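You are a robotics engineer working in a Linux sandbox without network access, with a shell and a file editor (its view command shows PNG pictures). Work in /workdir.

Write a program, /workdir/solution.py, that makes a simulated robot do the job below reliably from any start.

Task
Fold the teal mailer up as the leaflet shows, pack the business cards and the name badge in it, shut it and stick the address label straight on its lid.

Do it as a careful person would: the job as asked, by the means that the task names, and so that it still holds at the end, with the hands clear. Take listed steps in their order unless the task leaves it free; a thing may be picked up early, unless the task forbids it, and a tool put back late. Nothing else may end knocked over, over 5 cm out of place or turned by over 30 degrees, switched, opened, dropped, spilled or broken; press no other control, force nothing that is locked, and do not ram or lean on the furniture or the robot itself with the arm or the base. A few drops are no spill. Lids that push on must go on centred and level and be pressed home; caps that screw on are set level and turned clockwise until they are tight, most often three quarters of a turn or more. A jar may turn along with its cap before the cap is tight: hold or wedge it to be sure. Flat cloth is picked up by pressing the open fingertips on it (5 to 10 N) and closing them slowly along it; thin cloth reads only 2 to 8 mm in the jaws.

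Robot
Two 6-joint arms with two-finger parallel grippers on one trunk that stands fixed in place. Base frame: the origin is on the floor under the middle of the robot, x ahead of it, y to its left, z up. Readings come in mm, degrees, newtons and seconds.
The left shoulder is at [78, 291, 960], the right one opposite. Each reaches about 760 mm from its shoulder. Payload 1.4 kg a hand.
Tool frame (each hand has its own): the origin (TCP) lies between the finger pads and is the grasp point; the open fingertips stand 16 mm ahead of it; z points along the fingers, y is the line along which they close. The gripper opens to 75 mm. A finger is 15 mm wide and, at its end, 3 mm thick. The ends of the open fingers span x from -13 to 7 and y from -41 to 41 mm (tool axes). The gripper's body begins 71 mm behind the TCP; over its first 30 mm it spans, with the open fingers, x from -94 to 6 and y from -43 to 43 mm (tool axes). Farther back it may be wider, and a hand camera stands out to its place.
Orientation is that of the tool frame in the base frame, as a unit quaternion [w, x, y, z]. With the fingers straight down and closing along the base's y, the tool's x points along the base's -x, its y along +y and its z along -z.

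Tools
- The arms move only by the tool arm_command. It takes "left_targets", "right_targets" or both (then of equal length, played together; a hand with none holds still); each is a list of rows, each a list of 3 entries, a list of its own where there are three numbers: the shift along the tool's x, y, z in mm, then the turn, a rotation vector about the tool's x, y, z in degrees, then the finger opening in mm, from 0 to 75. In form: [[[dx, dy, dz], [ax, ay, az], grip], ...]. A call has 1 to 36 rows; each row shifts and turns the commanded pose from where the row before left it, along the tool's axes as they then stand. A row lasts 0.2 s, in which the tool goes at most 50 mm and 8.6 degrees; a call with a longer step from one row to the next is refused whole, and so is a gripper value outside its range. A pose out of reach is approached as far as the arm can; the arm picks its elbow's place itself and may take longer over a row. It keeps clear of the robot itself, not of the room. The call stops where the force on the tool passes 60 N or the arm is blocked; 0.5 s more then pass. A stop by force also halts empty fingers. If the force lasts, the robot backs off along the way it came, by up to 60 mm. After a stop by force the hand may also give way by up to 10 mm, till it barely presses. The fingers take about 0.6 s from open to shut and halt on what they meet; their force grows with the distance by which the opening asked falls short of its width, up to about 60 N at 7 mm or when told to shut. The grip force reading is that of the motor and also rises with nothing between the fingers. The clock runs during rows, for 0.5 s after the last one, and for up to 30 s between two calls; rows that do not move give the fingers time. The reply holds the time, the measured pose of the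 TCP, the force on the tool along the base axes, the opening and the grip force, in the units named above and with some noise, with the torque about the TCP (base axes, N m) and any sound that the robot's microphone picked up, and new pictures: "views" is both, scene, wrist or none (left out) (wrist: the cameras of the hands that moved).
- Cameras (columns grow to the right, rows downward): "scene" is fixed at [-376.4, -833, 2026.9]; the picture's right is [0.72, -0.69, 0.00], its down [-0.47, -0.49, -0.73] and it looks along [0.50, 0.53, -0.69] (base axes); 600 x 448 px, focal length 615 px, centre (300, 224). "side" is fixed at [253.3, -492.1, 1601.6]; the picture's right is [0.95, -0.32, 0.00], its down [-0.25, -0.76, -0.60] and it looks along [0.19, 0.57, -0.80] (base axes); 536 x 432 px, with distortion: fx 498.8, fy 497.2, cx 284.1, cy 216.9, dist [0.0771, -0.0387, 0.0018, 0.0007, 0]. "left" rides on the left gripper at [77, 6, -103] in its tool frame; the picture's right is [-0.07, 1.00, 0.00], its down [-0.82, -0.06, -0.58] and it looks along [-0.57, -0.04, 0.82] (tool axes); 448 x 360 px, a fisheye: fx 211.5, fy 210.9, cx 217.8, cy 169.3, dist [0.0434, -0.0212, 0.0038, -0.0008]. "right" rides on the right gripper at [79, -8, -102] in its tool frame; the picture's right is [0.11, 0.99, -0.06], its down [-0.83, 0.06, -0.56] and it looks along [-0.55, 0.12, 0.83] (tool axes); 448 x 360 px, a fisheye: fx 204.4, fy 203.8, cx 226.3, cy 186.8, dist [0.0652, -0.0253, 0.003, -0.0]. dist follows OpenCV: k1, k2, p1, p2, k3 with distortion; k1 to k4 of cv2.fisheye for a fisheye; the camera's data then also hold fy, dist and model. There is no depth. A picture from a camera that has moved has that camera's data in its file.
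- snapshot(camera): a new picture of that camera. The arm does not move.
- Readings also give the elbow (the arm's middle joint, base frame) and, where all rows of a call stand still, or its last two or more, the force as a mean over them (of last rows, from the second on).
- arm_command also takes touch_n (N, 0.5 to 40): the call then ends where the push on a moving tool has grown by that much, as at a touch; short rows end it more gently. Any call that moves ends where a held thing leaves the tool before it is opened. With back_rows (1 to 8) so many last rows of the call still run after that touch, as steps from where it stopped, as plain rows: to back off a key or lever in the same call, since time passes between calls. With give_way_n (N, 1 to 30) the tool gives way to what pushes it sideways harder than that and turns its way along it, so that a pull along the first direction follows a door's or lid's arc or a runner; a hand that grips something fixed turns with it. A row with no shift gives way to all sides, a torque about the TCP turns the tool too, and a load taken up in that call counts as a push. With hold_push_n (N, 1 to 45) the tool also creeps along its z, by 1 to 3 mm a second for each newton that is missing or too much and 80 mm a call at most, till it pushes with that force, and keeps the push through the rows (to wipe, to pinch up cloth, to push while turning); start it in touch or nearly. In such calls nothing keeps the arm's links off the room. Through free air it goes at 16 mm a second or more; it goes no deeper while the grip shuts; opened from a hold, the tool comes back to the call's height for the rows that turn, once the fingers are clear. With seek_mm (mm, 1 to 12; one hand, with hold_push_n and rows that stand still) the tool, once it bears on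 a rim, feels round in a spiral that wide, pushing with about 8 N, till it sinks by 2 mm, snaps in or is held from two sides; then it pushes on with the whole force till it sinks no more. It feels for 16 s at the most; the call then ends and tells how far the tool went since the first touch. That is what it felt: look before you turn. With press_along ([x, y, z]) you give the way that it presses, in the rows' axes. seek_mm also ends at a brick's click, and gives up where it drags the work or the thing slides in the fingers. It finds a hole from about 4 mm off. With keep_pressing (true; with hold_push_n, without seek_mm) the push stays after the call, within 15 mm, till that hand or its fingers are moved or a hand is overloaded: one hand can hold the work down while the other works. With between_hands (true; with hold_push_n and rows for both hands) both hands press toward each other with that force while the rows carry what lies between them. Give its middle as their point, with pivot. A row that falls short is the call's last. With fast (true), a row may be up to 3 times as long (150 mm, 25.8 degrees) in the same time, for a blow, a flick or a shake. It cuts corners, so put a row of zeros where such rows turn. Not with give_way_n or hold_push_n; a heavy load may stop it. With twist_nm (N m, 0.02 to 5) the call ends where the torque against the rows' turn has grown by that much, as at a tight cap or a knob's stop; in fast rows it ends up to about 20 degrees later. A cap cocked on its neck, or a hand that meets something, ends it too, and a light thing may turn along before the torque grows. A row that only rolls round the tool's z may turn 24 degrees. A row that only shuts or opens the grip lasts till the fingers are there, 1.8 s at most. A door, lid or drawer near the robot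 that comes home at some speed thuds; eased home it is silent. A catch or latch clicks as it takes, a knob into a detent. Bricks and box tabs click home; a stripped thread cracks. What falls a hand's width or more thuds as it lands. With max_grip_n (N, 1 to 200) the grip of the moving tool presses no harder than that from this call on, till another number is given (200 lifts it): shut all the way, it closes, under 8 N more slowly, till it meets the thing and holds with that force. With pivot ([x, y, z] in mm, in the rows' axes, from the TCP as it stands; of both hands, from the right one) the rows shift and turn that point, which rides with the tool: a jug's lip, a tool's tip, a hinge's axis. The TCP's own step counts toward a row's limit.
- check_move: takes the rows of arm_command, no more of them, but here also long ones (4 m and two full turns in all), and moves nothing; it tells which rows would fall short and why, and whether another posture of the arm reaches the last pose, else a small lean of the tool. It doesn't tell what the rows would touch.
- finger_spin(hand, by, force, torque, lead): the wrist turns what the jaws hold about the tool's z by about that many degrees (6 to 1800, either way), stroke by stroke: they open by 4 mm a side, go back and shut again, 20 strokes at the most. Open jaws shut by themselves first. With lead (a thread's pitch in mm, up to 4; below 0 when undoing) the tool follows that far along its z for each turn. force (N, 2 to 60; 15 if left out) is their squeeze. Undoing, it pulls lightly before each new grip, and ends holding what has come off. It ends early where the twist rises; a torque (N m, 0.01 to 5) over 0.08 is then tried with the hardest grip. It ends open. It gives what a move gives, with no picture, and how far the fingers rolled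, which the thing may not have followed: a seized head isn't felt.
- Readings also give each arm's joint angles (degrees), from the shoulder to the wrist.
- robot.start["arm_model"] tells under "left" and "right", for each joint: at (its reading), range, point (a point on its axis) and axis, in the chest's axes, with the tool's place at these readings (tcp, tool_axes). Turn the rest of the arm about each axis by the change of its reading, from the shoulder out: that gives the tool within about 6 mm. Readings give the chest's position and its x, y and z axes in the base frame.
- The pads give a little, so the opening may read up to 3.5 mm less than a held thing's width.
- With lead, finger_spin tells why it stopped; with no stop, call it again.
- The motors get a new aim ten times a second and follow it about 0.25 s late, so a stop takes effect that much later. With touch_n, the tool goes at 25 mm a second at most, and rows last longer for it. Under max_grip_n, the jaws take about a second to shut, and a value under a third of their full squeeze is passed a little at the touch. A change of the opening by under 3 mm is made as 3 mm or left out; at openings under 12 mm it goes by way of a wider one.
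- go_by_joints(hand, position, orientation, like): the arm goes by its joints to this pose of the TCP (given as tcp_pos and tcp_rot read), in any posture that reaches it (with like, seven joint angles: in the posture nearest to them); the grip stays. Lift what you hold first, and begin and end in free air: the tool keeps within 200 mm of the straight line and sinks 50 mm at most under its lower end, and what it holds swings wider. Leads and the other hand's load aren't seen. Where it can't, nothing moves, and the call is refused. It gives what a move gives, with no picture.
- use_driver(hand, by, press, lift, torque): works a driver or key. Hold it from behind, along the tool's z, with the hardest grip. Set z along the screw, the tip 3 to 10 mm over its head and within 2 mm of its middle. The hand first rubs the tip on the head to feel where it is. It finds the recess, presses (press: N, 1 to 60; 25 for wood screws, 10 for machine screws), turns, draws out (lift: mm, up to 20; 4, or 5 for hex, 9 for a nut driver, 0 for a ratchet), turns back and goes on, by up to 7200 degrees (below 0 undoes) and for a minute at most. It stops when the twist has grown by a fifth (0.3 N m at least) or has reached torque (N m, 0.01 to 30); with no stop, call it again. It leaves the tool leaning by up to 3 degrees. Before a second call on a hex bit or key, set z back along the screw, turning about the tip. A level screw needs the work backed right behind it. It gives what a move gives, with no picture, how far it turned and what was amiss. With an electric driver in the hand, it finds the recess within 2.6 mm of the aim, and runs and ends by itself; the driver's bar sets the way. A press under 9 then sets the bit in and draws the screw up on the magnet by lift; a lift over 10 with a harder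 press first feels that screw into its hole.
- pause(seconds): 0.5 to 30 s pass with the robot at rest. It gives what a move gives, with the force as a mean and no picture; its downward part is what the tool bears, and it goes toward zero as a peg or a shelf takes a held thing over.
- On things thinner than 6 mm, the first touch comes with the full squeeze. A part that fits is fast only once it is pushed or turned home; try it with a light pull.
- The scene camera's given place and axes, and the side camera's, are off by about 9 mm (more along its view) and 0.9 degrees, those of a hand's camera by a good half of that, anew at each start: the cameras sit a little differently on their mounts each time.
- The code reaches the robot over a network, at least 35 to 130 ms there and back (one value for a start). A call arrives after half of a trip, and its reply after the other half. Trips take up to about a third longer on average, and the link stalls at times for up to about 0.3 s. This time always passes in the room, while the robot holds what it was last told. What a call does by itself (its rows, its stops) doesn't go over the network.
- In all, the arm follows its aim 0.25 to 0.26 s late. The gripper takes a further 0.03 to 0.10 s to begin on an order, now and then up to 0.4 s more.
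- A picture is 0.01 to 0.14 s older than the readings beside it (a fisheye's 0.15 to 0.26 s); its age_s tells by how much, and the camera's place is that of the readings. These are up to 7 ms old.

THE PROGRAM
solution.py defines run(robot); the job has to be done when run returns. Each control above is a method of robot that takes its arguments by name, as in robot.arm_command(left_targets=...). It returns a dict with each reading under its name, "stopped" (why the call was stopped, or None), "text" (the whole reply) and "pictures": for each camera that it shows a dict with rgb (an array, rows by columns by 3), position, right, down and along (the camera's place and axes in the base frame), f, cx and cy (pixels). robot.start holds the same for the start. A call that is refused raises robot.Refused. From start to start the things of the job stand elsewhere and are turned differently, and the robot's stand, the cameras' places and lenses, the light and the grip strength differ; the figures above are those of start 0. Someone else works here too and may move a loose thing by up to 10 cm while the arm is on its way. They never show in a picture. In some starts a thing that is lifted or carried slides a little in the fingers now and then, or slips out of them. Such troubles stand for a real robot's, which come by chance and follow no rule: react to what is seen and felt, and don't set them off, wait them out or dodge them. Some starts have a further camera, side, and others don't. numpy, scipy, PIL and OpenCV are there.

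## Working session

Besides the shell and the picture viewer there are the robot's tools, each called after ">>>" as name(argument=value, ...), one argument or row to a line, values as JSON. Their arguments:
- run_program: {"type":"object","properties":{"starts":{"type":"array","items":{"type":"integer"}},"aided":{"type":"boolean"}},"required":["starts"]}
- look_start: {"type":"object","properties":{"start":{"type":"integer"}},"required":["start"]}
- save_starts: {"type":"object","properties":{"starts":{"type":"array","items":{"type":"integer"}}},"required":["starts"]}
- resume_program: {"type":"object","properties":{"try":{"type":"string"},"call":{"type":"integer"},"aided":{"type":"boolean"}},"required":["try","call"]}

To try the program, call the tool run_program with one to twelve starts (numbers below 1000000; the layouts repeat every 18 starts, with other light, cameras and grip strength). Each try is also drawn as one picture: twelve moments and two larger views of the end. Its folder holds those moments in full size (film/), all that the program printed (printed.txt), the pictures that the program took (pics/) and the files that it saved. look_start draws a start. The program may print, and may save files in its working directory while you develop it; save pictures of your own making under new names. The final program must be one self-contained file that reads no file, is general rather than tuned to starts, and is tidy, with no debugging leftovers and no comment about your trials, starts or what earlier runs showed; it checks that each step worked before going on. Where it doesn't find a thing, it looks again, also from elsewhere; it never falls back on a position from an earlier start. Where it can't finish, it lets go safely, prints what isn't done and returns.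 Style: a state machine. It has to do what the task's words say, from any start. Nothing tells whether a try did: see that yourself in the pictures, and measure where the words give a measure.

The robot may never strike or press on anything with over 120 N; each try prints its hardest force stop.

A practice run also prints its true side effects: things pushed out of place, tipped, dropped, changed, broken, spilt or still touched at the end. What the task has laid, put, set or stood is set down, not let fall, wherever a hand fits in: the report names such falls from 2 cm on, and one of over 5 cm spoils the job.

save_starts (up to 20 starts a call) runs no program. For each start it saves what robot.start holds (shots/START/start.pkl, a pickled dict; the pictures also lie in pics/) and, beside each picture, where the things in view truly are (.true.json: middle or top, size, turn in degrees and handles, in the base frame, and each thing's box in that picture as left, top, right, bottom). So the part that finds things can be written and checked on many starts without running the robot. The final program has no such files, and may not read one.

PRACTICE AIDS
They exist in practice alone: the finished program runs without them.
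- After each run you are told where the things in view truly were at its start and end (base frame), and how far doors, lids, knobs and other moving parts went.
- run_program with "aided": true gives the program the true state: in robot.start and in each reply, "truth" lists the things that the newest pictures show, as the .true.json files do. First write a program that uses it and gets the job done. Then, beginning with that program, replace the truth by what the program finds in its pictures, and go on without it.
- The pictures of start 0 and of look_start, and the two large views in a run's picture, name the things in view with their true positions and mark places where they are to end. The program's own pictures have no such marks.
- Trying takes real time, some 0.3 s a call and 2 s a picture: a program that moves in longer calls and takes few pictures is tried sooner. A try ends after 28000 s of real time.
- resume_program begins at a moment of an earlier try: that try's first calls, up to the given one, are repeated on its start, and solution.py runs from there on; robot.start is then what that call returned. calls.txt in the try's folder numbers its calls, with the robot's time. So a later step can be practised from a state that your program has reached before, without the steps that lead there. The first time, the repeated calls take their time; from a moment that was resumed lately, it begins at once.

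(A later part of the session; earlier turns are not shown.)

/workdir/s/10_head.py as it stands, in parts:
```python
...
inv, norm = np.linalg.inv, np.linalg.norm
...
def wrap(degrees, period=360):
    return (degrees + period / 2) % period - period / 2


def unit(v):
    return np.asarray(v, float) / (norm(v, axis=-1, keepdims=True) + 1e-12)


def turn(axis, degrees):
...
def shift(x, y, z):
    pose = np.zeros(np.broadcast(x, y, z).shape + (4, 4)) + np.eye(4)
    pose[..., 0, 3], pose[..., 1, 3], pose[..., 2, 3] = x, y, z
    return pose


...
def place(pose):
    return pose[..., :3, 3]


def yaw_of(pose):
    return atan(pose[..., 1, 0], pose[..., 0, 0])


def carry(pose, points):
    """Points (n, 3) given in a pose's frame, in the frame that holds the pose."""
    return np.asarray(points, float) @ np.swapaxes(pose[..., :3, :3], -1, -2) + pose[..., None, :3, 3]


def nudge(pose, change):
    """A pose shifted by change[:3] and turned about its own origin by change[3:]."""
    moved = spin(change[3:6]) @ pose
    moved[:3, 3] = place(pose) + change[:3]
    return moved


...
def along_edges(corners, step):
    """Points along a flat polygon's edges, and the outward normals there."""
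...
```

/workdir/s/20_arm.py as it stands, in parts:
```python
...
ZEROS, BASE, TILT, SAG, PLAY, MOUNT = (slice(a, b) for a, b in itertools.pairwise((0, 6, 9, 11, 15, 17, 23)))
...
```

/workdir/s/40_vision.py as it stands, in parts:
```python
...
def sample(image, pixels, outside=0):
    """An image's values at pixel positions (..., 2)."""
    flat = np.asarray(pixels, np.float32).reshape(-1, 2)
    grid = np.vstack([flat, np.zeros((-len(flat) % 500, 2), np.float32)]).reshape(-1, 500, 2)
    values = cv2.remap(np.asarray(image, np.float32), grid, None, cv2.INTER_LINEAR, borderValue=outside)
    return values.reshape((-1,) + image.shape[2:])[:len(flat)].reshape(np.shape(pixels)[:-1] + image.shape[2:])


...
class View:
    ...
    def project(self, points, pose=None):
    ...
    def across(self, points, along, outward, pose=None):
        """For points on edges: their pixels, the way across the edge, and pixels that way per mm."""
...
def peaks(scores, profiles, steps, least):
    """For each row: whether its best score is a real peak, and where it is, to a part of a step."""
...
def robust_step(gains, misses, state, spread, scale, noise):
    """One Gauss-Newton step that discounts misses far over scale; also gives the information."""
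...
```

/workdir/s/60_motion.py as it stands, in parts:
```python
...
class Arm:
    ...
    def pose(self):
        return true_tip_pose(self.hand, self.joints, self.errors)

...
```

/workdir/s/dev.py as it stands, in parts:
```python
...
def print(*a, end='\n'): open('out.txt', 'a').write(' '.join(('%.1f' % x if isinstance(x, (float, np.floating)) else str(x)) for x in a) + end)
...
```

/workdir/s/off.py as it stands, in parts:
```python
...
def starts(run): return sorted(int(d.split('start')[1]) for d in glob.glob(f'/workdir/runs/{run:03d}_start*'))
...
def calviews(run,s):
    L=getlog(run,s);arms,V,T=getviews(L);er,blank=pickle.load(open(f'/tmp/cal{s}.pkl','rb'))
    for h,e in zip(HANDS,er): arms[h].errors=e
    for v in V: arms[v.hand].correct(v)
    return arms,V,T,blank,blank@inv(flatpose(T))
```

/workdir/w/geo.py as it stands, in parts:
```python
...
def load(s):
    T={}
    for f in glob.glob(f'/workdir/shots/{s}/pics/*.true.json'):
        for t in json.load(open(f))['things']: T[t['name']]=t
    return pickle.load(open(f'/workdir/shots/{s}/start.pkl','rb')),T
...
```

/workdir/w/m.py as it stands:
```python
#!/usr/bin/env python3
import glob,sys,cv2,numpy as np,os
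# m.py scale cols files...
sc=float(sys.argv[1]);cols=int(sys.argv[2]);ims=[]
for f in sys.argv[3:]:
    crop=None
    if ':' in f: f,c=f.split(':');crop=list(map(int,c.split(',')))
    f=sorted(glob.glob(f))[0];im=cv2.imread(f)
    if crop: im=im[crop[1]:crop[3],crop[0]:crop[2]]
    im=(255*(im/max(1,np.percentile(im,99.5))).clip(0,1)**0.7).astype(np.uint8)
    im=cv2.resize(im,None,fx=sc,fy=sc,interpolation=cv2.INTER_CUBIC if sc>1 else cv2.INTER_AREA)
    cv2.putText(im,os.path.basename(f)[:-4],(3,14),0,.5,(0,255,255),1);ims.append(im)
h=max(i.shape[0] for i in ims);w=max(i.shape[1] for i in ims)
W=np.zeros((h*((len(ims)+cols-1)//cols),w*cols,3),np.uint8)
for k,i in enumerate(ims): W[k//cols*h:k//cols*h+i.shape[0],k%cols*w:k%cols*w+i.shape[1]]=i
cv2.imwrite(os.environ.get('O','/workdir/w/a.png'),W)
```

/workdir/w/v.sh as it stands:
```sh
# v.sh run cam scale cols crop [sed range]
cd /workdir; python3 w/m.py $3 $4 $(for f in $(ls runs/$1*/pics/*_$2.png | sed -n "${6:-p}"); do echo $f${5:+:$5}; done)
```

View /workdir/w/a.png

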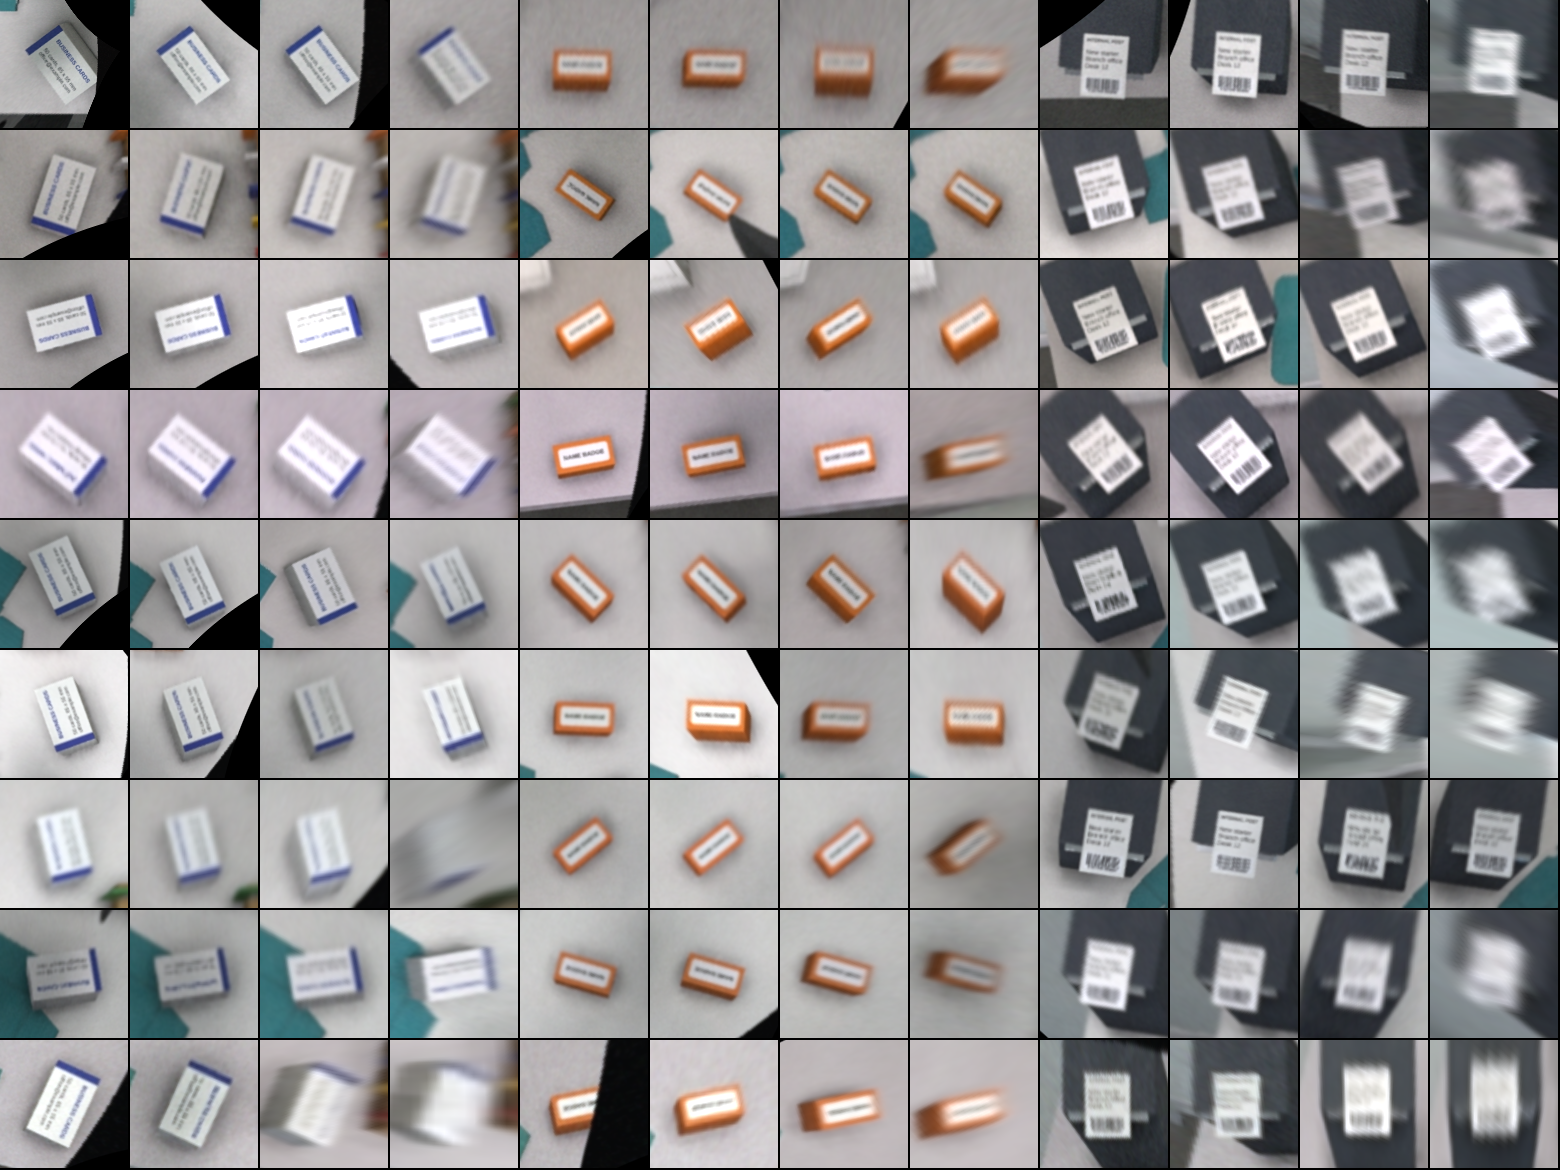

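>>> save_starts(
  starts=[900001,900002,900003,900004,900005,900006,900007,900008,900009,900010,900011,900012,900013,900014,900015,900016,900017,900018,900019,900020],
)

```text
shots/900001: start.pkl, pics/000_scene.true.json, pics/000_right.true.json, pics/000_left.true.json, pics/000_side.true.json
shots/900002: start.pkl, pics/000_scene.true.json, pics/000_right.true.json, pics/000_left.true.json, pics/000_side.true.json
shots/900003: start.pkl, pics/000_scene.true.json, pics/000_right.true.json, pics/000_left.true.json, pics/000_side.true.json
shots/900004: start.pkl, pics/000_scene.true.json, pics/000_right.true.json, pics/000_left.true.json, pics/000_side.true.json
shots/900005: start.pkl, pics/000_scene.true.json, pics/000_right.true.json, pics/000_left.true.json, pics/000_side.true.json
shots/900006: start.pkl, pics/000_scene.true.json, pics/000_right.true.json, pics/000_left.true.json, pics/000_side.true.json
shots/900007: start.pkl, pics/000_scene.true.json, pics/000_right.true.json, pics/000_left.true.json, pics/000_side.true.json
shots/900008: start.pkl, pics/000_scene.true.json, pics/000_right.true.json, pics/000_left.true.json, pics/000_side.true.json
shots/900009: start.pkl, pics/000_scene.true.json, pics/000_right.true.json, pics/000_left.true.json, pics/000_side.true.json
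shots/900010: start.pkl, pics/000_scene.true.json, pics/000_right.true.json, pics/000_left.true.json, pics/000_side.true.json
shots/900011: start.pkl, pics/000_scene.true.json, pics/000_right.true.json, pics/000_left.true.json, pics/000_side.true.json
shots/900012: start.pkl, pics/000_scene.true.json, pics/000_right.true.json, pics/000_left.true.json, pics/000_side.true.json
shots/900013: start.pkl, pics/000_scene.true.json, pics/000_right.true.json, pics/000_left.true.json, pics/000_side.true.json
shots/900014: start.pkl, pics/000_scene.true.json, pics/000_right.true.json, pics/000_left.true.json, pics/000_side.true.json
shots/900015: start.pkl, pics/000_scene.true.json, pics/000_right.true.json, pics/000_left.true.json, pics/000_side.true.json
shots/900016: start.pkl, pics/000_scene.true.json, pics/000_right.true.json, pics/000_left.true.json, pics/000_side.true.json
shots/900017: start.pkl, pics/000_scene.true.json, pics/000_right.true.json, pics/000_left.true.json, pics/000_side.true.json
shots/900018: start.pkl, pics/000_scene.true.json, pics/000_right.true.json, pics/000_left.true.json, pics/000_side.true.json
shots/900019: start.pkl, pics/000_scene.true.json, pics/000_right.true.json, pics/000_left.true.json, pics/000_side.true.json
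shots/900020: start.pkl, pics/000_scene.true.json, pics/000_right.true.json, pics/000_left.true.json, pics/000_side.true.json
```

```bash
cd /workdir/s; cat > 42_things.py <<'E'
CARDS, BADGE, LABEL = 'business cards', 'name badge', 'address label'
TINTS = {
    'blue': lambda view: (np.log(view.colour[..., 2] / view.colour[..., :2].max(-1)) - 0.08) / 0.3,
    'orange': lambda view: (np.log(view.red / view.colour[..., 1:].max(-1)) - 0.08) / 0.3,
    'pale': lambda view: np.minimum((view.red - 0.3) / 0.25, 3 - np.ptp(np.log(view.colour), axis=-1) / 0.12),
    'light': lambda view: (view.red - 0.35) / 0.3}

# How a thing's top looks. A patch is (tint, 1 if it has the tint or 0 if not, x from, x to, y from,
# y to) and is mirrored in y. A border is (tint, 1 if the tint is inside or -1, x from, x to, y).
Looks = namedtuple('Looks', 'size patches borders')
LOOKS = {
    CARDS: Looks(np.array([90.0, 56, 18]),
                 [('blue', 1, 37, 43, -22, 22), ('pale', 1, -35, 22, -18, 18), ('blue', 0, 36, 44, 37, 47),
                  ('blue', 0, 52, 60, -25, 25), ('orange', 0, -45, 55, 20, 36)],
                 [('blue', 1, 35.3, 45, 28), ('light', 1, -45, 35.3, 28)]),
    BADGE: Looks(np.array([72.0, 36, 16]),
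                 [('orange', 1, -28, 28, 15, 17), ('orange', 0, -20, 20, -5, 5), ('orange', 1, 32, 35, -12, 12),
                  ('orange', 0, -30, 30, 40, 50), ('orange', 0, 58, 66, -15, 15)],
                 [('orange', -1, -29.6, 29.6, 10.9), ('orange', 1, -36, 36, 18)]),
    LABEL: Looks(np.array([78.0, 56, 0]),
                 [('light', 1, -12, 34, -23, 23), ('light', 0, 0, 90, 35, 50), ('light', 0, 47, 92, -25, 25),
                  ('pale', 1, -36, 36, 21, 24)],
                 [('light', 1, -39, 39, 28)])}


class Thing(namedtuple('Thing', 'name pose scale')):
    """A thing seen. Its frame lies in the middle of its top, with x along its length."""

    @property
    def size(self):
        return LOOKS[self.name].size * [self.scale, self.scale, 1]

    def block(self):
        return self.pose @ shift(0, 0, -self.size[Z] / 2), self.size / 2


def patch_points(x0, x1, y0, y1):
    return np.array(list(itertools.product(np.linspace(x0, x1, 4), np.linspace(y0, y1, 4), [0])))


def likeness(name, view, poses):
    """From 0 to 1, how well the picture shows a thing's top at each of these poses."""
    tints = {tint: TINTS[tint](view).clip(0, 1) for tint, *_ in LOOKS[name].patches}
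    shares = [1 - np.abs(sample(tints[tint], view.project(carry(poses, patch_points(*area) * [1, mirror, 1])), 0.5) - wanted).mean(-1)
              for tint, wanted, *area in LOOKS[name].patches for mirror in ((1, -1) if area[2] > 0 else (1,))]
    return np.mean(shares, 0) * np.min(shares, 0)


def spot_thing(name, view, height):
    """How well, and at which pose on a level at this height, a picture shows a thing's top."""
    tint, _, *area = LOOKS[name].patches[0]
    level = np.stack(np.meshgrid(np.arange(200, 820, 4.0), np.arange(-700, 620, 4.0), height, indexing='ij'), -1)[:, :, 0]
    tinted = sample(TINTS[tint](view).clip(0, 1), view.project(level))
    lone = (tinted - cv2.blur(tinted, (27, 27))) * (unit(place(view.pose) - level)[..., Z] > 0.45)
    lone = cv2.blur(lone, (max(1, int(min(area[1] - area[0], area[3] - area[2]) / 5)),) * 2).ravel()
    anchors = level.reshape(-1, 3)[np.argsort(-lone)[:np.clip((lone > 0.35).sum(), 1, 900)]]
    poses = shift(*anchors.T)[:, None] @ turn(Z, np.arange(0, 360, 12)) @ inv(shift(*patch_points(*area).mean(0)))
    scores = likeness(name, view, poses.reshape(-1, 4, 4))
    return scores.max(), Thing(name, poses.reshape(-1, 4, 4)[scores.argmax()], 1.0)


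def fit_thing(guess, views, pose_spread=(15, 15, 1, 0.01, 0.01, 15), reaches=(7, 5, 3, 2, 2)):
    """Fits a thing's pose and size to its borders; also gives the share of them that is seen."""
    name, state, thing = guess.name, np.zeros(7), guess
    spread = np.r_[pose_spread, 1e-3 if name == LABEL else 0.05]
    tints = [{tint: TINTS[tint](view) for tint, *_ in LOOKS[name].borders} for view in views]
    for reach in reaches:
        rows, misses, tried = [], [], 0
        for (view, images), (tint, inside, x0, x1, y) in itertools.product(zip(views, tints), LOOKS[name].borders):
            flat, outward = along_edges([(x0, -y), (x1, -y), (x1, y), (x0, y)], 4)
            points, outward = carry(thing.pose, flat * thing.scale), outward @ thing.pose[:3, :3].T
            if name == BADGE and inside > 0:
                points[((place(view.pose) - points) * outward).sum(1) > 0, Z] -= thing.size[Z]
            pixels, normals, gains = view.across(points, np.cross(thing.pose[:3, 2], outward), outward)
            steps = np.linspace(-1, 1, 21) * max(reach * np.median(norm(gains, axis=1)), 2)
            before, after = (sample(images[tint], pixels[:, None] + (steps[:, None] + d) * normals[:, None], np.nan) for d in (-0.7, 0.7))
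            fall = np.nan_to_num(inside * (before - after))
            found, miss = peaks(fall, fall, steps, 0.1)
            levers = points - place(thing.pose)
            rows.append(np.c_[gains, np.radians(np.cross(levers, gains)), (gains * (flat @ thing.pose[:3, :3].T)).sum(1)][found])
            misses.append(miss[found])
            tried += len(points)
        rows, misses = np.vstack(rows), np.concatenate(misses)
        step, _ = robust_step(rows, misses, state, spread, max(reach / 3, 0.8), 2.5)
        state += step
        thing = Thing(name, nudge(guess.pose, state), guess.scale + state[6])
    return (np.abs(misses - rows @ step) < 1.5).sum() / tried, thing


E
cat > a.py <<'E'
import off;from off import *
for s in starts(44):
    arms,V,T,blank,G=calviews(44,s);z=place(blank)[2]-1.1
    for n in(CARDS,BADGE,LABEL):
        t=T[n];c=carry(G,[t['centre']])[0];c[2]+=t['size'][2]/2;t0=time.time();yaw=t['yaw']+90*(n==LABEL)
        R=[spot_thing(n,v,z+(75.5 if n==LABEL else LOOKS[n].size[2]))+(v,) for v in V[:5]+V[35:40]]
        good=[r for r in R if norm(place(r[1].pose)-c)<20];bad=[r for r in R if norm(place(r[1].pose)-c)>=20]
        sc,th,v=max(good,key=lambda r:r[0]);sh,f=fit_thing(th,[v]);b=max(bad,key=lambda r:r[0]) if bad else R[0]
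        print(s,n[0],'good',np.sort([r[0] for r in good])[::-1][:4],'bad %.2f %.2f'%(b[0]*bool(bad),fit_thing(b[1],[b[2]])[0]),'fit %.2f'%sh,(place(f.pose)-c).round(1),'%.1f'%wrap(yaw_of(f.pose)-yaw,180),(f.size[:2]-sorted(t['size'][:2])[::-1]).round(1),'%.1fs'%(time.time()-t0))
E
python3 a.py
```

```text
0 b good [0.86 0.85 0.84 0.75] bad 0.88 0.46 fit 1.00 [ 1.5  1.4 -0.6] -0.4 [0.8 0.4] 0.7s
0 n good [0.45 0.37 0.37 0.36] bad 0.44 0.62 fit 0.99 [0.7 2.  0.4] -1.7 [-0.8 -0.9] 1.2s
0 a good [0.99 0.97] bad 0.93 0.48 fit 1.00 [-0.8  1.2  0.5] -0.4 [0. 0.] 1.1s
2 b good [0.86 0.84 0.82 0.79] bad 0.80 0.47 fit 1.00 [0.1 3.3 0.9] 0.2 [-0.4 -0.6] 0.7s
2 n good [0.77 0.76 0.7  0.66] bad 0.42 0.74 fit 1.00 [-0.4  2.2 -0.7] 0.6 [0.9 0.4] 1.0s
2 a good [0.89] bad 0.92 0.48 fit 1.00 [2.  0.3 0.7] 0.6 [0. 0.] 0.8s
3 b good [0.92 0.92 0.92 0.91] bad 0.93 0.42 fit 1.00 [ 0.6 -3.5  0.3] 0.2 [-0.4  0.3] 0.6s
3 n good [0.66 0.65 0.6  0.57] bad 0.38 0.57 fit 0.79 [-2.8  2.1 -0.1] 2.6 [4. 2.] 1.1s
3 a good [1.   0.89 0.87] bad 0.86 0.47 fit 1.00 [ 1.5 -0.9 -0.4] 0.3 [0. 0.] 0.7s
4 b good [0.96 0.94 0.94 0.94] bad 0.17 0.12 fit 1.00 [ 0.2  1.4 -1.5] -0.7 [-1.7 -0.7] 0.6s
4 n good [0.98 0.88 0.87 0.71] bad 0.00 0.63 fit 1.00 [0.6 1.6 0.4] -0.5 [-0.8  0.1] 1.1s
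4 a good [0.89 0.84 0.75] bad 0.79 0.38 fit 0.98 [-0.7 -2.1  0.6] -0.8 [0. 0.] 0.7s
8 b good [0.83 0.83] bad 0.81 0.44 fit 1.00 [-3.2  1.3  1.3] 0.0 [ 0.  -0.1] 0.6s
8 n good [0.98 0.96 0.91 0.82] bad 0.41 0.58 fit 0.96 [-0.2  2.3 -0.1] 0.3 [-1.4 -1.2] 1.1s
8 a good [0.99 0.99 0.95] bad 0.83 0.59 fit 1.00 [-1.4  1.   0.5] -1.0 [0. 0.] 0.8s
9 b good [0.85 0.83 0.73] bad 0.81 0.42 fit 0.98 [-2.4  1.9 -0.2] 0.0 [0.9 0.2] 0.6s
9 n good [0.5  0.41 0.39 0.36] bad 0.41 0.65 fit 1.00 [-2.1  1.5  0.4] -1.5 [-2. -1.] 1.1s
9 a good [0.99 0.92] bad 0.86 0.48 fit 1.00 [ 3.5 -3.9 -0.4] -0.5 [0. 0.] 0.8s
13 b good [0.67 0.63] bad 0.52 0.36 fit 0.98 [-1.8  1.8  0.3] 0.3 [1.7 1.3] 0.6s
13 n good [0.89 0.8  0.77 0.36] bad 0.54 0.82 fit 1.00 [0.1 1.7 0.4] 0.1 [-0.   0.5] 0.8s
13 a good [0.99 0.99 0.95 0.86] bad 0.67 0.32 fit 1.00 [ 1.1 -1.8  0.6] 0.1 [0. 0.] 0.7s
15 b good [0.72 0.66] bad 0.69 0.46 fit 0.96 [ 0.8  2.1 -0.6] -1.1 [0.9 0.3] 0.6s
15 n good [0.88 0.82 0.71 0.39] bad 0.32 0.68 fit 0.99 [ 2.7  1.5 -0.1] 0.3 [-0.8  0.1] 0.7s
15 a good [0.89 0.89 0.86 0.8 ] bad 0.68 0.58 fit 1.00 [-1.6 -2.4 -0.5] -0.4 [0. 0.] 0.8s
17 b good [0.86] bad 0.94 0.47 fit 1.00 [ 2.1 -1.8 -0.5] 0.2 [-0.8 -0.4] 0.6s
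17 n good [0.69 0.57] bad 0.44 0.65 fit 0.98 [ 1.2  1.8 -0.5] 0.3 [-3. -2.] 0.6s
17 a good [0.92 0.8  0.74 0.73] bad 0.78 0.18 fit 1.00 [-4.1 -0.2  0.5] 0.4 [0. 0.] 0.8s
```

```bash
cd /workdir/w; python3 - <<'E'
from geo import load
for s in range(900001,900021):
    A=load(s)[1];B=load(s%18)[1];o='%2d '%(s%18)
    for n in('teal mailer','business cards','name badge','label feeder'):
        f=lambda T:'%d,%d,%d/%d'%(*T[n]['centre'][:2],T[n]['yaw'],T[n]['size'][2]) if n in T else '-'
        o+=' | '+f(A)+' ('+f(B)+')'+(' TILT' if A.get(n,{}).get('tilt',0)>1 else '')
    print(o)
E
```

```text
 1  | 407,-38,-111/2 (407,-38,-111/2) | 647,-264,76/19 (647,-264,76/19) | 434,-304,25/17 (434,-304,25/17) | - (-)
 2  | 524,171,109/2 (524,172,109/2) | 495,-233,-18/18 (495,-233,-18/18) | 444,-78,55/17 (444,-78,55/17) | - (450,446,-75/75)
 3  | 485,89,-2/2 (485,89,-2/2) | 444,-182,105/17 (444,-182,105/17) | 704,-81,123/16 (704,-82,123/16) | 482,444,-68/75 (-)
 4  | 520,124,138/2 (520,123,138/2) | 620,-277,52/19 (620,-277,52/19) | 436,-241,-79/15 (436,-241,-79/15) | - (-)
 5  | 428,38,-95/2 (428,38,-95/2) | 471,-292,172/17 (471,-292,172/17) | 328,-326,157/16 (328,-326,157/16) | - (-)
 6  | 439,-60,-130/2 (439,-60,-130/2) | 591,-393,-166/18 (591,-393,-166/18) | 403,-350,94/17 (403,-350,94/17) | - (-)
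 7  | 468,7,-81/2 (468,7,-81/2) | 363,-247,-74/17 (363,-247,-74/17) | 630,-266,-122/17 (630,-266,-122/17) | - (-)
 8  | 408,144,-35/2 (408,144,-35/2) | 542,-74,25/17 (542,-74,25/17) | 529,-214,-134/16 (529,-214,-134/16) | - (-)
 9  | 445,104,-92/2 (445,104,-92/2) | 576,-151,20/18 (576,-151,20/18) | 704,-105,-92/15 (704,-105,-92/15) | - (-)
10  | 409,124,-37/2 (409,124,-37/2) | 565,-170,87/19 (565,-170,87/19) | 459,-226,-128/15 (459,-226,-128/15) | 370,421,-78/75 (-)
11  | 403,37,-106/2 (403,37,-106/2) | 391,-313,-107/17 (391,-313,-107/17) | 592,-224,-152/15 (592,-224,-152/15) | - (-)
12  | 423,-19,-85/2 (423,-19,-85/2) | 554,-256,-146/18 (555,-256,-146/18) | 410,-282,55/16 (410,-282,55/16) | - (-)
13  | 425,39,134/2 (425,39,134/2) | 621,-413,14/17 (621,-413,14/17) | 422,-337,-51/15 (422,-337,-51/15) | - (500,254,-99/75)
14  | 430,113,-64/2 (430,113,-64/2) | 660,-127,-126/17 (660,-127,-126/17) | 467,-204,119/17 (467,-203,119/17) | - (-)
15  | 376,-91,-120/2 (376,-91,-120/2) | 537,-317,100/17 (537,-317,100/17) TILT | 382,-400,74/16 (382,-400,74/16) | - (-)
16  | 382,-102,-94/2 (382,-102,-94/2) | 408,-388,-72/18 (408,-388,-72/18) | 514,-302,-98/15 (514,-302,-98/15) | - (-)
17  | 468,-237,-114/2 (468,-237,-114/2) | 374,-532,155/19 (374,-532,155/19) | 618,-514,102/17 (618,-514,102/17) | - (-)
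 0  | 529,61,86/2 (529,61,86/2) | 401,-236,-143/19 (401,-236,-143/19) | 709,-113,-91/15 (709,-113,-91/15) | - (433,372,-94/75)
 1  | 407,-38,-111/2 (407,-38,-111/2) | 647,-264,76/19 (647,-264,76/19) | 434,-304,25/17 (434,-304,25/17) | - (-)
 2  | 524,172,109/2 (524,172,109/2) | 495,-233,-18/18 (495,-233,-18/18) | 444,-78,55/17 (444,-78,55/17) | - (450,446,-75/75)
```

```bash
cd /workdir; for r in 016 022 023; do echo == $r; cut -c1-150 runs/${r}_start12/out.txt | tail -n 24 | grep -v '^   T'; done; ls runs/022_start12/pics | tr '\n' ' '; sh w/v.sh 022 scene 1 4 120,100,500,400 '1,8p'
```

```text
== 016
#1  l tip[299.6 218.1 929.5] e[-0.4 -1.9 -0.5] F[ 0.4 -0.4 -1.4] w0.0 r tip[ 298.9 -251.2  931.4] e[-1.1 -1.2  1.4] F[-2.  -1.2 -1.4] w0.0 
#2  l tip[472.1 170.  798.8] e[-0.5 -1.   0.8] F[-2.8  1.2 -0.7] w0.0 r tip[ 506.3 -197.3  800.2] e[1.4 0.2 2.2] F[-4.9 -1.4 -0.3] w0.0 
#3  l tip[471.5 170.3 754.9] e[-1.1 -0.7 -2.1] F[ 1.  -0.4  2.9] w0.0 r tip[ 505.8 -198.4  757.7] e[ 0.9 -0.9  0.7] F[ 0.9 -0.5  1.8] w0.0 
#4  l tip[423.3 166.6 755.6] e[16.5  1.3 -1.4] F[3.2 1.1 4.6] w0.0 r tip[ 465.3 -202.5  758.5] e[26.1  0.8  1.5] F[ 4.8 -0.2  3. ] w0.0 
#5  l tip[424.7 165.8 804.6] e[-2.1 -1.2 -3.4] F[ 2.8 -0.8 -1. ] w0.0 r tip[ 457.8 -202.8  802.9] e[-1.3 -1.2 -5.1] F[0.3 0.3 0.1] w0.0  M 380 -22 758
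#6  r tip[ 401.1 -279.1  898.7] e[ 1.1  0.9 -1.3] F[ 1.4 -0.4  0.2] w0.0 
#7  l tip[283.3  17.7 801.5] e[-2.5 -0.7  0.1] F[-1.1  0.4 -0.6] w59.8 
#8  l tip[294.4  19.1 750.4] e[-2.1 -0.4  0.3] F[-0.2  1.5  0.6] w54.8  M 380 -22 758 -84 0 
#9  l tip[291.3  17.  749.6] e[-0.8 -2.   1.3] F[0.1 0.4 1. ] w39.8  M 383 -22 758 -85 0 
#10  l tip[288.1  17.3 751.2] e[-0.5 -1.4 -2.5] F[ 0.1 -1.   0.3] w29.8  M 383 -21 759 -85 0 fw=1
#11  l tip[290.5  19.1 760.9] e[ 3.1  0.5 -1.6] F[0.8 0.1 0. ] w20.4  M 389 -18 761 -84 2 bw=2 fw=7
#12  l tip[293.1  18.7 775.5] e[ 1.6 -0.3  0.8] F[ 0.2 -0.6 -0.5] w12.0  M 390 -18 762 -83 4 bw=4 fw=20
#13  l tip[304.2  18.5 787.4] e[ 0.5 -1.7  0.8] F[-0.8 -0.1  0.3] w4.1  M 391 -19 759 -83 1 bw=1 fw=47
#14  l tip[304.1  18.5 787.4] e[ 0.5 -1.7  0.8] F[ 0.1 -0.4  0.6] w4.1  M 391 -19 759 -83 1 bw=1 fw=47
#15  l tip[302.6  19.4 786. ] e[-1.1 -0.9 -0.6] F[-0.9  0.1 -0.5] w75.0  M 401 -19 758 -84 0 fw=23
#16  l tip[307.2  20.  778.9] e[-3.6 -1.8  8. ] F[-0.2  1.1  0.7] w75.0  left hand out of reach, approached as far as the arm can: row 4 (row 4: the a
ABORT
== 022
#63  r e0,-1,-1 F2,1,-1 w49.7 
#64  l e-3,0,-1 F0,1,0 w40.0 
#65  r e-3,1,1 F-2,0,0 w0.0 
#66  l e-3,-3,-1 F0,1,1 w1.3 
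#67  l e-2,0,-4 F-1,0,0 w1.3  M 352 6 799 -83 11 fw=74 lfe=-6 rfe=-6
#68  r e3,-6,2 F-4,-1,1 w0.0  M 350 10 798 -82 11 fw=75 lfe=-6 rfe=-6
#69  l e-1,1,0 F-1,1,0 w1.3  M 354 13 762 -82 4 fw=84 lfe=-6
#70  l e-1,-2,-5 F0,0,0 w30.2  M 353 14 762 -82 4 fw=84 lfe=-6 rfe=-6
#71  l e-2,0,-4 F-2,0,0 w50.3 
#72  l e-5,3,-6 F0,-1,12 w50.3 
#73  r e10,-15,-6 F4,-2,-2 w0.0  M 352 16 758 -80 0 bw=9 fw=84 lfe=-6 l=7
#74  r e13,-15,-8 F4,-1,-1 w0.0  M 352 16 758 -80 0 bw=25 fw=84 lfe=-6 l=12
#75  r e13,-16,-6 F4,0,0 w0.0  M 352 17 758 -80 0 bw=52 fw=84 lfe=-6 l=12
#76  r e23,-17,-7 F8,-1,-3 w0.0  the left forearm leant on something, up to 5 N:  M 349 15 759 -82 1 bw=76 fw=84 lfe=-6 l=10
#77  r e8,-9,2 F-3,-2,0 w0.0  the left forearm leant on something, up to 4 N:  M 353 17 758 -80 0 bw=28 fw=84 lfe=-6
== 023
#78  l e-2,-1,-4 F1,-1,-1 w50.3 
#79  l e0,0,-1 F0,-1,1 w50.3 
#80  l e-2,1,0 F-1,1,16 w50.4 
#81  r e5,-3,-3 F3,0,2 w0.0  M 351 19 770 -79 5 bw=83 lfe=-6 low=2 lwt=2 l=7
#82  r e5,-2,0 F-1,0,0 w0.0  M 351 18 758 -79 0 fw=84 lfe=-6 l=7 rfe=-6
#83  r e6,-1,2 F2,0,1 w0.0  M 351 18 758 -79 0 fw=84 lbe=-3 lfe=-6 l=12 rfe=-6
#86  r e0,-3,-2 F4,0,-1 w0.0  M 351 18 758 -79 0 bw=82 lfe=-6
#87  r e1,0,-4 F1,0,0 w0.0 
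#88  r e1,-2,3 F-2,0,1 w50.2 
#89  r e1,-2,1 F1,-2,15 w50.2 
#90  l e-4,-1,-5 F0,0,-1 w0.0 
#91  l e-3,-3,2 F0,1,1 w0.0 
#92  l e-21,5,-4 F-5,2,6 w0.0  M 351 18 761 -79 1 lfe=17 low=-6 lwt=5 rfe=-13
#93  l e-38,21,-9 F-6,6,7 w0.0  M 353 18 762 -80 2 lfe=18 low=-9 lwt=6 rfe=-25 row=2
#94  l e-32,47,-10 F-6,12,18 w0.0  M 353 18 761 -80 2 lfe=18 low=-8 lwt=7 rfe=-21 row=2
#95  l e-7,0,-4 F1,-1,0 w0.0  M 356 19 758 -81 0 lfe=2 rfe=-9
087_left.json 087_left.png 092_left.json 092_left.png 092_scene.json 092_scene.png 093_right.json 093_right.png 093_scene.json 093_scene.png 094_left.json 094_left.png 094_scene.json 094_scene.png 095_left.json 095_left.png 095_scene.json 095_scene.png 098_right.json 098_right.png 098_scene.json 098_scene.png 099_right.json 099_right.png 099_scene.json 099_scene.png 100_right.json 100_right.png 100_scene.json 100_scene.png 101_right.json 101_right.png 101_scene.json 101_scene.png 102_right.json 102_right.png 102_scene.json 102_scene.png 
```

View /workdir/w/a.png

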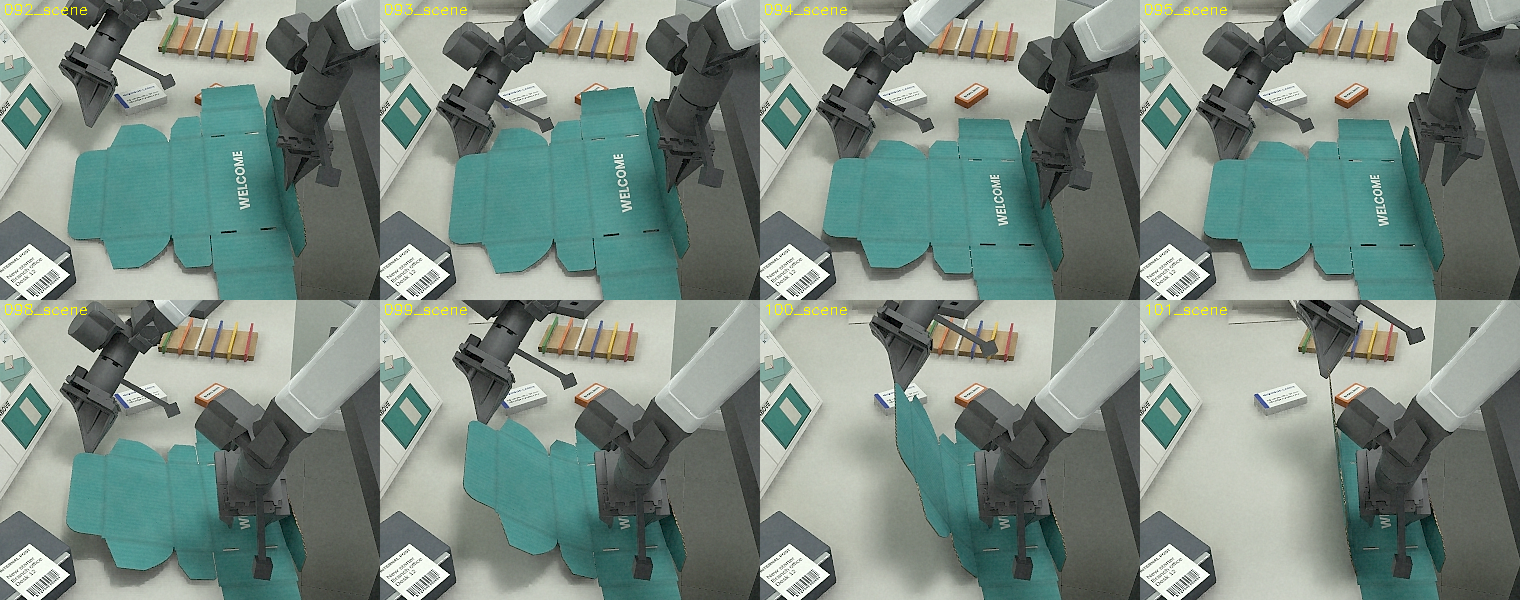

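```bash
cd /workdir; for r in 030 031 032 034 037; do echo "=== $r"; sed -n '/^def main/,$p' runs/${r}_start12/solution.py | cut -c1-230 | head -24; done; for r in 034 040; do echo == $r; cut -c1-140 runs/${r}_start12/out.txt | grep ' M '| sed 's/ e[-0-9,]* / /'; done
```

```text
=== 030
def main(robot):
    b=Y(robot,12);s=1
    b.mv(R,((232,0,55),fork(b,s,65),0),((228,0,25),None,0),((200,0,20),None,0),((185,0,47),fork(b,s,65),0))
    side(b,R)
    b.mv(R,(None,None,40),(None,None,40),(None,None,40),views='both')
=== 031
def main(robot):
    b=Y(robot,12);s=1
    b.mv(L,(None,None,30),(None,None,30),((-110,-57,105),None,30),views='both')
    Q=b.O([1,.3,-.4],[0,-1,0])
    b.mv(L,((-190,20,120),Q,0),((-180,115,120),Q,0),((-85,115,120),Q,0))
    b.mv(L,((-85,70,120),Q,0),v=10,views='both')
    for phi,g,z in((0,38,28),(0,25,22),(0,12,22),(0,0,22)):
        b.mv(R,((s*(104-g/2*cosd(phi)-(g==0)*6),0,z+g/2*sind(phi)),fork(b,s,phi),g),(None,None,g),(None,None,g),v=8,w=5,views='both');print(b.last['text'][-200:] if 'ound' in b.last['text'] else '')
    b.mv(R,(None,None,0,(0,0,-15)),views='both')
    b.mv(R,(None,None,0),(None,None,40),(None,None,40),(None,None,40),views='both')
=== 032
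def main(robot):
    b=Y(robot,12);s=1
    b.mv(L,((-85,100,120),None,0),v=10)
    for phi,g in((0,0),(6,0),(12,0),(0,0),(0,7),(0,12),(0,40)):
        b.mv(R,((s*98,0,24),fork(b,s,phi),g),(None,None,g),(None,None,g),v=8,w=5,views='both')
=== 034
def main(robot):
    b=Y(robot,12);s=-1
    p,Q,g=sidepose(b,1);b.mv(R,(p,Q,30),(p,Q,0),(p,Q,0),(p,Q,0,(0,0,-5)))
    Q=b.O([.45,1.1,-1],[0,-1,0])
    b.mv(L,((-190,100,120),None,0),((-190,0,100),b.O([.9,.5,-1],[0,-1,0]),0),((-140,14,12),None,0),views='both');b.upd()
    b.mv(L,((-92,14,12),b.O([.9,.8,-1],[0,-1,0]),0),((-72,22,12),Q,0),((-62,35,12),Q,0),v=10,views='both');b.wait(15)
    b.mv(L,((-62,10,30),None,0),((-62,0,75),None,0),v=10,views='both')
    b.mv(L,((-240,0,70),fork(b,s,65),0))
    b.mv(R,sidepose(b,1),sidepose(b,1,19),w=4,views='both')
    b.mv(L,((-180,0,65),None,0),views='both')
    b.mv(R,sidepose(b,1),(None,None,0,(0,0,-5)),w=3,views='both');b.upd()
    side(b,L)
    b.mv(L,(None,None,40),(None,None,40),(None,None,40),views='both')
=== 037
def main(robot):
    b=Y(robot,12);s=-1
    p,Q,g=sidepose(b,1);b.mv(R,(p+[0,-25,60],Q,30),(p,Q,30),(p,Q,0),(p,Q,0),(p,Q,0))
    c=np.array([385,0,760.]);b.MR=rz(-np.pi/2);b.P=lambda x,y,z:c+b.MR@[x,y,z]
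    p,Q,g=sidepose(b,1);b.mv(R,(p,Q,0),(p,Q,0),(p,Q,30),(p,Q,30),(p+[0,-30,70],Q,30),v=15,views='both');b.upd()
    b.mv(L,((-250,-30,150),None,0))
    pack(b,'name badge',-45);pack(b,'business cards',41)
    b.mv(R,((170,-20,200),None,45))
    wing(b,L);wing(b,R)
    b.mv(L,lidpose(b,s,-3,0,65,100)+(45,),lidpose(b,s,-3,0,16,45)+(45,),*[(None,None,0)]*3,(None,None,0,(0,0,-3)),views='both');b.upd()
    for lam,t in((-6,30),(-12,60),(-20,90),(-24,110)): b.mv(L,lidpose(b,s,lam,t,16,45)+(0,(0,0,-3)),w=5,views='both')
    b.wait(15)
    b.mv(L,lidpose(b,s,-3,62,16,45)+(0,),*[(None,None,20)]*3,lidpose(b,s,-3,62,80,50)+(20,),views='both')
    b.mv(L,((-220,-30,200),fork(b,-1,30),0))
== 034
#156  l F-1,0,0 w0.0  M 417 13 758 -84 0 lbe=75 lfe=92 rbe=90 rfe=90 riw=93 row=90 rwt=87
#157  l F-2,1,0 w0.0  M 417 13 758 -84 0 bw=87 lbe=150 lfe=114 rbe=90 rfe=90 riw=93 row=90 rwt=87
#159  l F1,0,-2 w0.0  M 416 13 758 -83 0 fw=88 lbe=89 lfe=92 rbe=90 rfe=90 riw=93 row=90 rwt=87
#161  r F1,0,0 w5.7  M 416 5 790 -84 18 bw=87 fw=88 rbe=90 rfe=90 riw=93 row=90 rwt=87
#162  l F0,1,2 w0.0  M 416 5 790 -84 18 bw=87 fw=88 rbe=90 rfe=90 riw=93 row=90 rwt=87
#163  r F-1,1,2 w5.7  M 416 11 761 -84 2 fw=88 lfe=92 liw=6 low=29 lwt=7 rbe=90 rfe=90 riw=93 row=90 rwt=87
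#164  l F-1,0,0 w0.0  M 416 11 760 -84 1 lbe=89 lfe=92 liw=6 low=82 lwt=6 rbe=90 rfe=90 riw=93 row=90 rwt=87
#165  l F0,1,1 w50.4  M 416 10 759 -84 0 lbe=90 lfe=92 liw=14 low=90 lwt=28 rbe=90 rfe=90 riw=94 row=90 rwt=87
#166  l F-1,0,2 w50.4  M 416 10 758 -84 0 lbe=90 lfe=92 liw=13 low=90 lwt=62 rbe=90 rfe=90 riw=94 row=90 rwt=87
#167  l F0,1,1 w47.4  M 419 7 758 -86 0 lbe=89 lfe=92 liw=21 low=87 lwt=82 rbe=90 rfe=90 riw=94 row=90 rwt=87
#168  l F-1,0,2 w38.4  M 419 7 758 -86 0 fw=88 lbe=90 lfe=91 liw=28 low=90 lwt=103 rbe=90 rfe=90 riw=94 row=90 rwt=87
#169  l F-1,1,2 w23.8  M 419 7 758 -86 0 lbe=90 lfe=90 liw=48 low=90 lwt=103 rbe=90 rfe=90 riw=94 row=90 rwt=87
#171  l F-2,2,5 w13.4  M 422 2 759 -85 0 bw=87 fw=88 lbe=93 lfe=93 liw=79 low=91 lwt=88 rfe=90 row=90 rwt=87
#172  l F-1,3,5 w13.2  M 422 2 759 -85 0 bw=87 fw=88 lbe=93 lfe=93 liw=80 low=91 lwt=87 rfe=90 row=90 rwt=87
#173  l F-2,5,12 w13.8  M 427 -12 758 -85 0 fw=88 lbe=93 lfe=93 liw=80 low=91 lwt=87 rfe=90 riw=94 row=90 rwt=87
#174  l F-4,4,18 w15.0  M 433 -23 758 -84 0 fw=88 lbe=93 lfe=93 liw=81 low=91 lwt=86 rfe=90 riw=94 row=90 rwt=87
#175  l F0,-3,5 w5.5  M 426 -6 758 -84 0 fw=88 lbe=90 lfe=90 liw=112 low=90 lwt=68 rfe=90 riw=94 row=90 rwt=87
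#176  l F0,0,0 w7.2  M 420 7 758 -84 0 bw=87 fw=88 lbe=90 lfe=90 liw=98 low=90 lwt=82 rfe=90 rwt=87
#177  l F1,0,0 w40.1  M 420 7 758 -84 0 fw=88 lbe=90 lfe=90 liw=97 low=90 lwt=82 rfe=90 row=90 rwt=87
== 040
#199  r F0,-1,4 w1.3  M 385 -3 758 -91 0 bw=89 fw=89 lwt=84 l=-3 rbe=90 riw=94 row=90 rwt=87
#201  l F2,1,-1 w0.0  M 384 -3 758 -90 0 lfe=90 liw=96 llw=43 low=90 lwt=84 l=-3 rbe=90 riw=94 rwt=87
#202  l F-1,1,1 w0.0  M 384 -3 758 -90 0 bw=89 lfe=90 liw=96 llw=94 low=90 lwt=84 l=-3 rbe=90 rwt=87
#203  l F-2,1,-2 w0.0  M 387 -3 758 -91 0 bw=89 lfe=90 liw=96 llw=172 low=90 lwt=84 l=-2 rbe=90 rwt=87
#205  l F0,-2,0 w0.0  M 387 -3 758 -91 0 bw=89 lfe=90 llw=103 lwt=84 l=-2 rbe=90 riw=94 row=90 rwt=87
#207  l F-1,0,3 w1.4  M 387 -3 758 -91 0 bw=89 fw=89 lfe=90 liw=96 llw=103 low=90 lwt=84 l=-2 rwt=87
#209  r F2,-2,-1 w0.0  M 387 -2 758 -91 0 lbe=90 liw=96 llw=103 lwt=84 l=-2 rfe=90 riw=94 rlw=39 row=90 rwt=87
#210  r F0,0,-2 w0.0  M 387 -2 758 -91 0 bw=89 lbe=90 llw=103 lwt=84 l=-2 rfe=90 riw=94 rlw=94 row=90 rwt=87
#211  r F-3,-1,-1 w0.0  M 389 -3 759 -91 1 bw=89 lbe=90 llw=103 lwt=84 rfe=90 riw=94 rlw=172 row=90 rwt=87
#213  r F-1,0,0 w0.0  M 389 -3 758 -91 0 bw=89 liw=96 llw=103 low=90 lwt=84 l=-2 rfe=90 rlw=103 row=90 rwt=86
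#215  l F3,0,4 w1.1  M 389 -3 758 -91 0 bw=89 llw=103 lwt=84 rbe=90 rfe=90 riw=94 rlw=103 row=90 rwt=86
#216  l F0,-1,4 w1.1  M 389 -3 761 -91 3 bw=89 llw=103 lwt=84 l=-2 rbe=90 rfe=90 riw=94 rlw=103 row=90 rwt=86 tf=29
#217  l F0,1,4 w1.1  M 389 -3 766 -90 8 bw=89 lbe=90 llw=103 lwt=84 l=-2 rfe=90 riw=94 rlw=103 row=90 rwt=86 tf=58
#218  l F0,-1,4 w1.1  M 390 -3 770 -90 13 bw=89 liw=96 llw=103 low=90 lwt=84 l=-2 rfe=90 rlw=103 row=90 rwt=86 tf=86
#219  l F0,1,5 w1.1  M 390 -3 773 -90 15 bw=89 liw=96 llw=103 low=90 lwt=84 l=-2 rfe=90 rlw=103 row=90 rwt=86 tf=104
#221  l F2,-1,-1 w20.1  M 388 -4 758 -90 0 liw=96 llw=103 lwt=84 rbe=90 rfe=90 riw=94 rlw=103 row=90 rwt=86 tf=62
#223  r F-4,-3,-2 w46.2  M 388 -4 758 -90 0 bw=89 fw=89 liw=96 llw=103 low=90 lwt=84 rbe=90 rlw=103 rwt=86 tf=62
#224  r F0,0,1 w46.2  M 388 -4 758 -90 0 bw=89 fw=89 liw=96 llw=103 low=90 lwt=84 rbe=90 rlw=103 rwt=86 tf=64
 M 388 -4 758 -90 0 bw=89 fw=89 liw=96 llw=103 low=90 lwt=84 riw=94 rlw=103 rwt=86 tf=64
#226  r F3,2,2 w42.4  M 388 -4 758 -90 0 bw=89 fw=89 liw=96 llw=103 low=90 lwt=84 l=2 riw=94 rlw=103 rwt=86 tf=107
 M 388 -4 758 -90 0 bw=89 fw=89 liw=96 llw=103 low=90 lwt=84 l=2 riw=94 rlw=103 rwt=86 tf=107
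#228  r F0,0,4 w38.5  M 388 -4 758 -90 0 bw=90 fw=89 lfe=90 liw=96 llw=103 low=90 lwt=84 l=12 rlw=103 rwt=86 tf=109
 M 388 -4 758 -90 0 bw=90 fw=89 lfe=90 liw=96 llw=103 low=90 lwt=84 l=12 rlw=103 rwt=86 tf=109
#230  r F-2,0,2 w38.4  M 388 -4 758 -90 0 bw=91 fw=90 liw=96 llw=103 lwt=84 l=42 riw=94 rlw=103 row=90 rwt=86 tf=114
 M 388 -4 758 -90 0 bw=91 fw=90 liw=96 llw=103 lwt=84 l=42 riw=94 rlw=103 row=90 rwt=86 tf=114
#232  r F-1,0,2 w41.2  M 391 -3 758 -90 0 bw=91 fw=90 llw=103 lwt=84 l=54 rfe=90 riw=94 rlw=103 row=90 rwt=86 tf=110
 M 391 -3 758 -90 0 bw=91 fw=90 llw=103 lwt=84 l=54 rfe=90 riw=94 rlw=103 row=90 rwt=86 tf=110
#234  r F-2,0,3 w44.3  M 399 -2 758 -91 0 bw=91 fw=89 llw=103 lwt=84 l=66 rfe=90 riw=94 rlw=103 row=90 rwt=86 tf=104
 M 399 -2 758 -91 0 bw=91 fw=89 llw=103 lwt=84 l=66 rfe=90 riw=94 rlw=103 row=90 rwt=86 tf=104
#236  r F-1,-1,2 w56.4  M 399 -2 758 -91 0 bw=91 fw=89 llw=103 low=90 lwt=84 l=67 riw=94 rlw=103 row=90 rwt=86 tf=104
#237  r F-2,-2,7 w56.2  M 399 -2 758 -91 0 bw=91 fw=89 llw=103 low=90 lwt=84 l=78 riw=94 rlw=104 row=90 rwt=86 tf=99
#238  r F-1,-1,11 w56.2  M 399 -2 758 -91 0 bw=91 fw=89 llw=103 low=90 lwt=84 l=78 riw=94 rlw=104 row=90 rwt=86 tf=99
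#239  r F0,0,0 w56.3  M 399 -2 758 -91 0 bw=91 fw=89 llw=103 low=90 lwt=84 l=78 riw=94 rlw=104 row=90 rwt=86 tf=99
 M 399 -2 758 -91 0 bw=91 fw=89 llw=103 low=90 lwt=84 l=78 riw=94 rlw=104 row=90 rwt=86 tf=99
```

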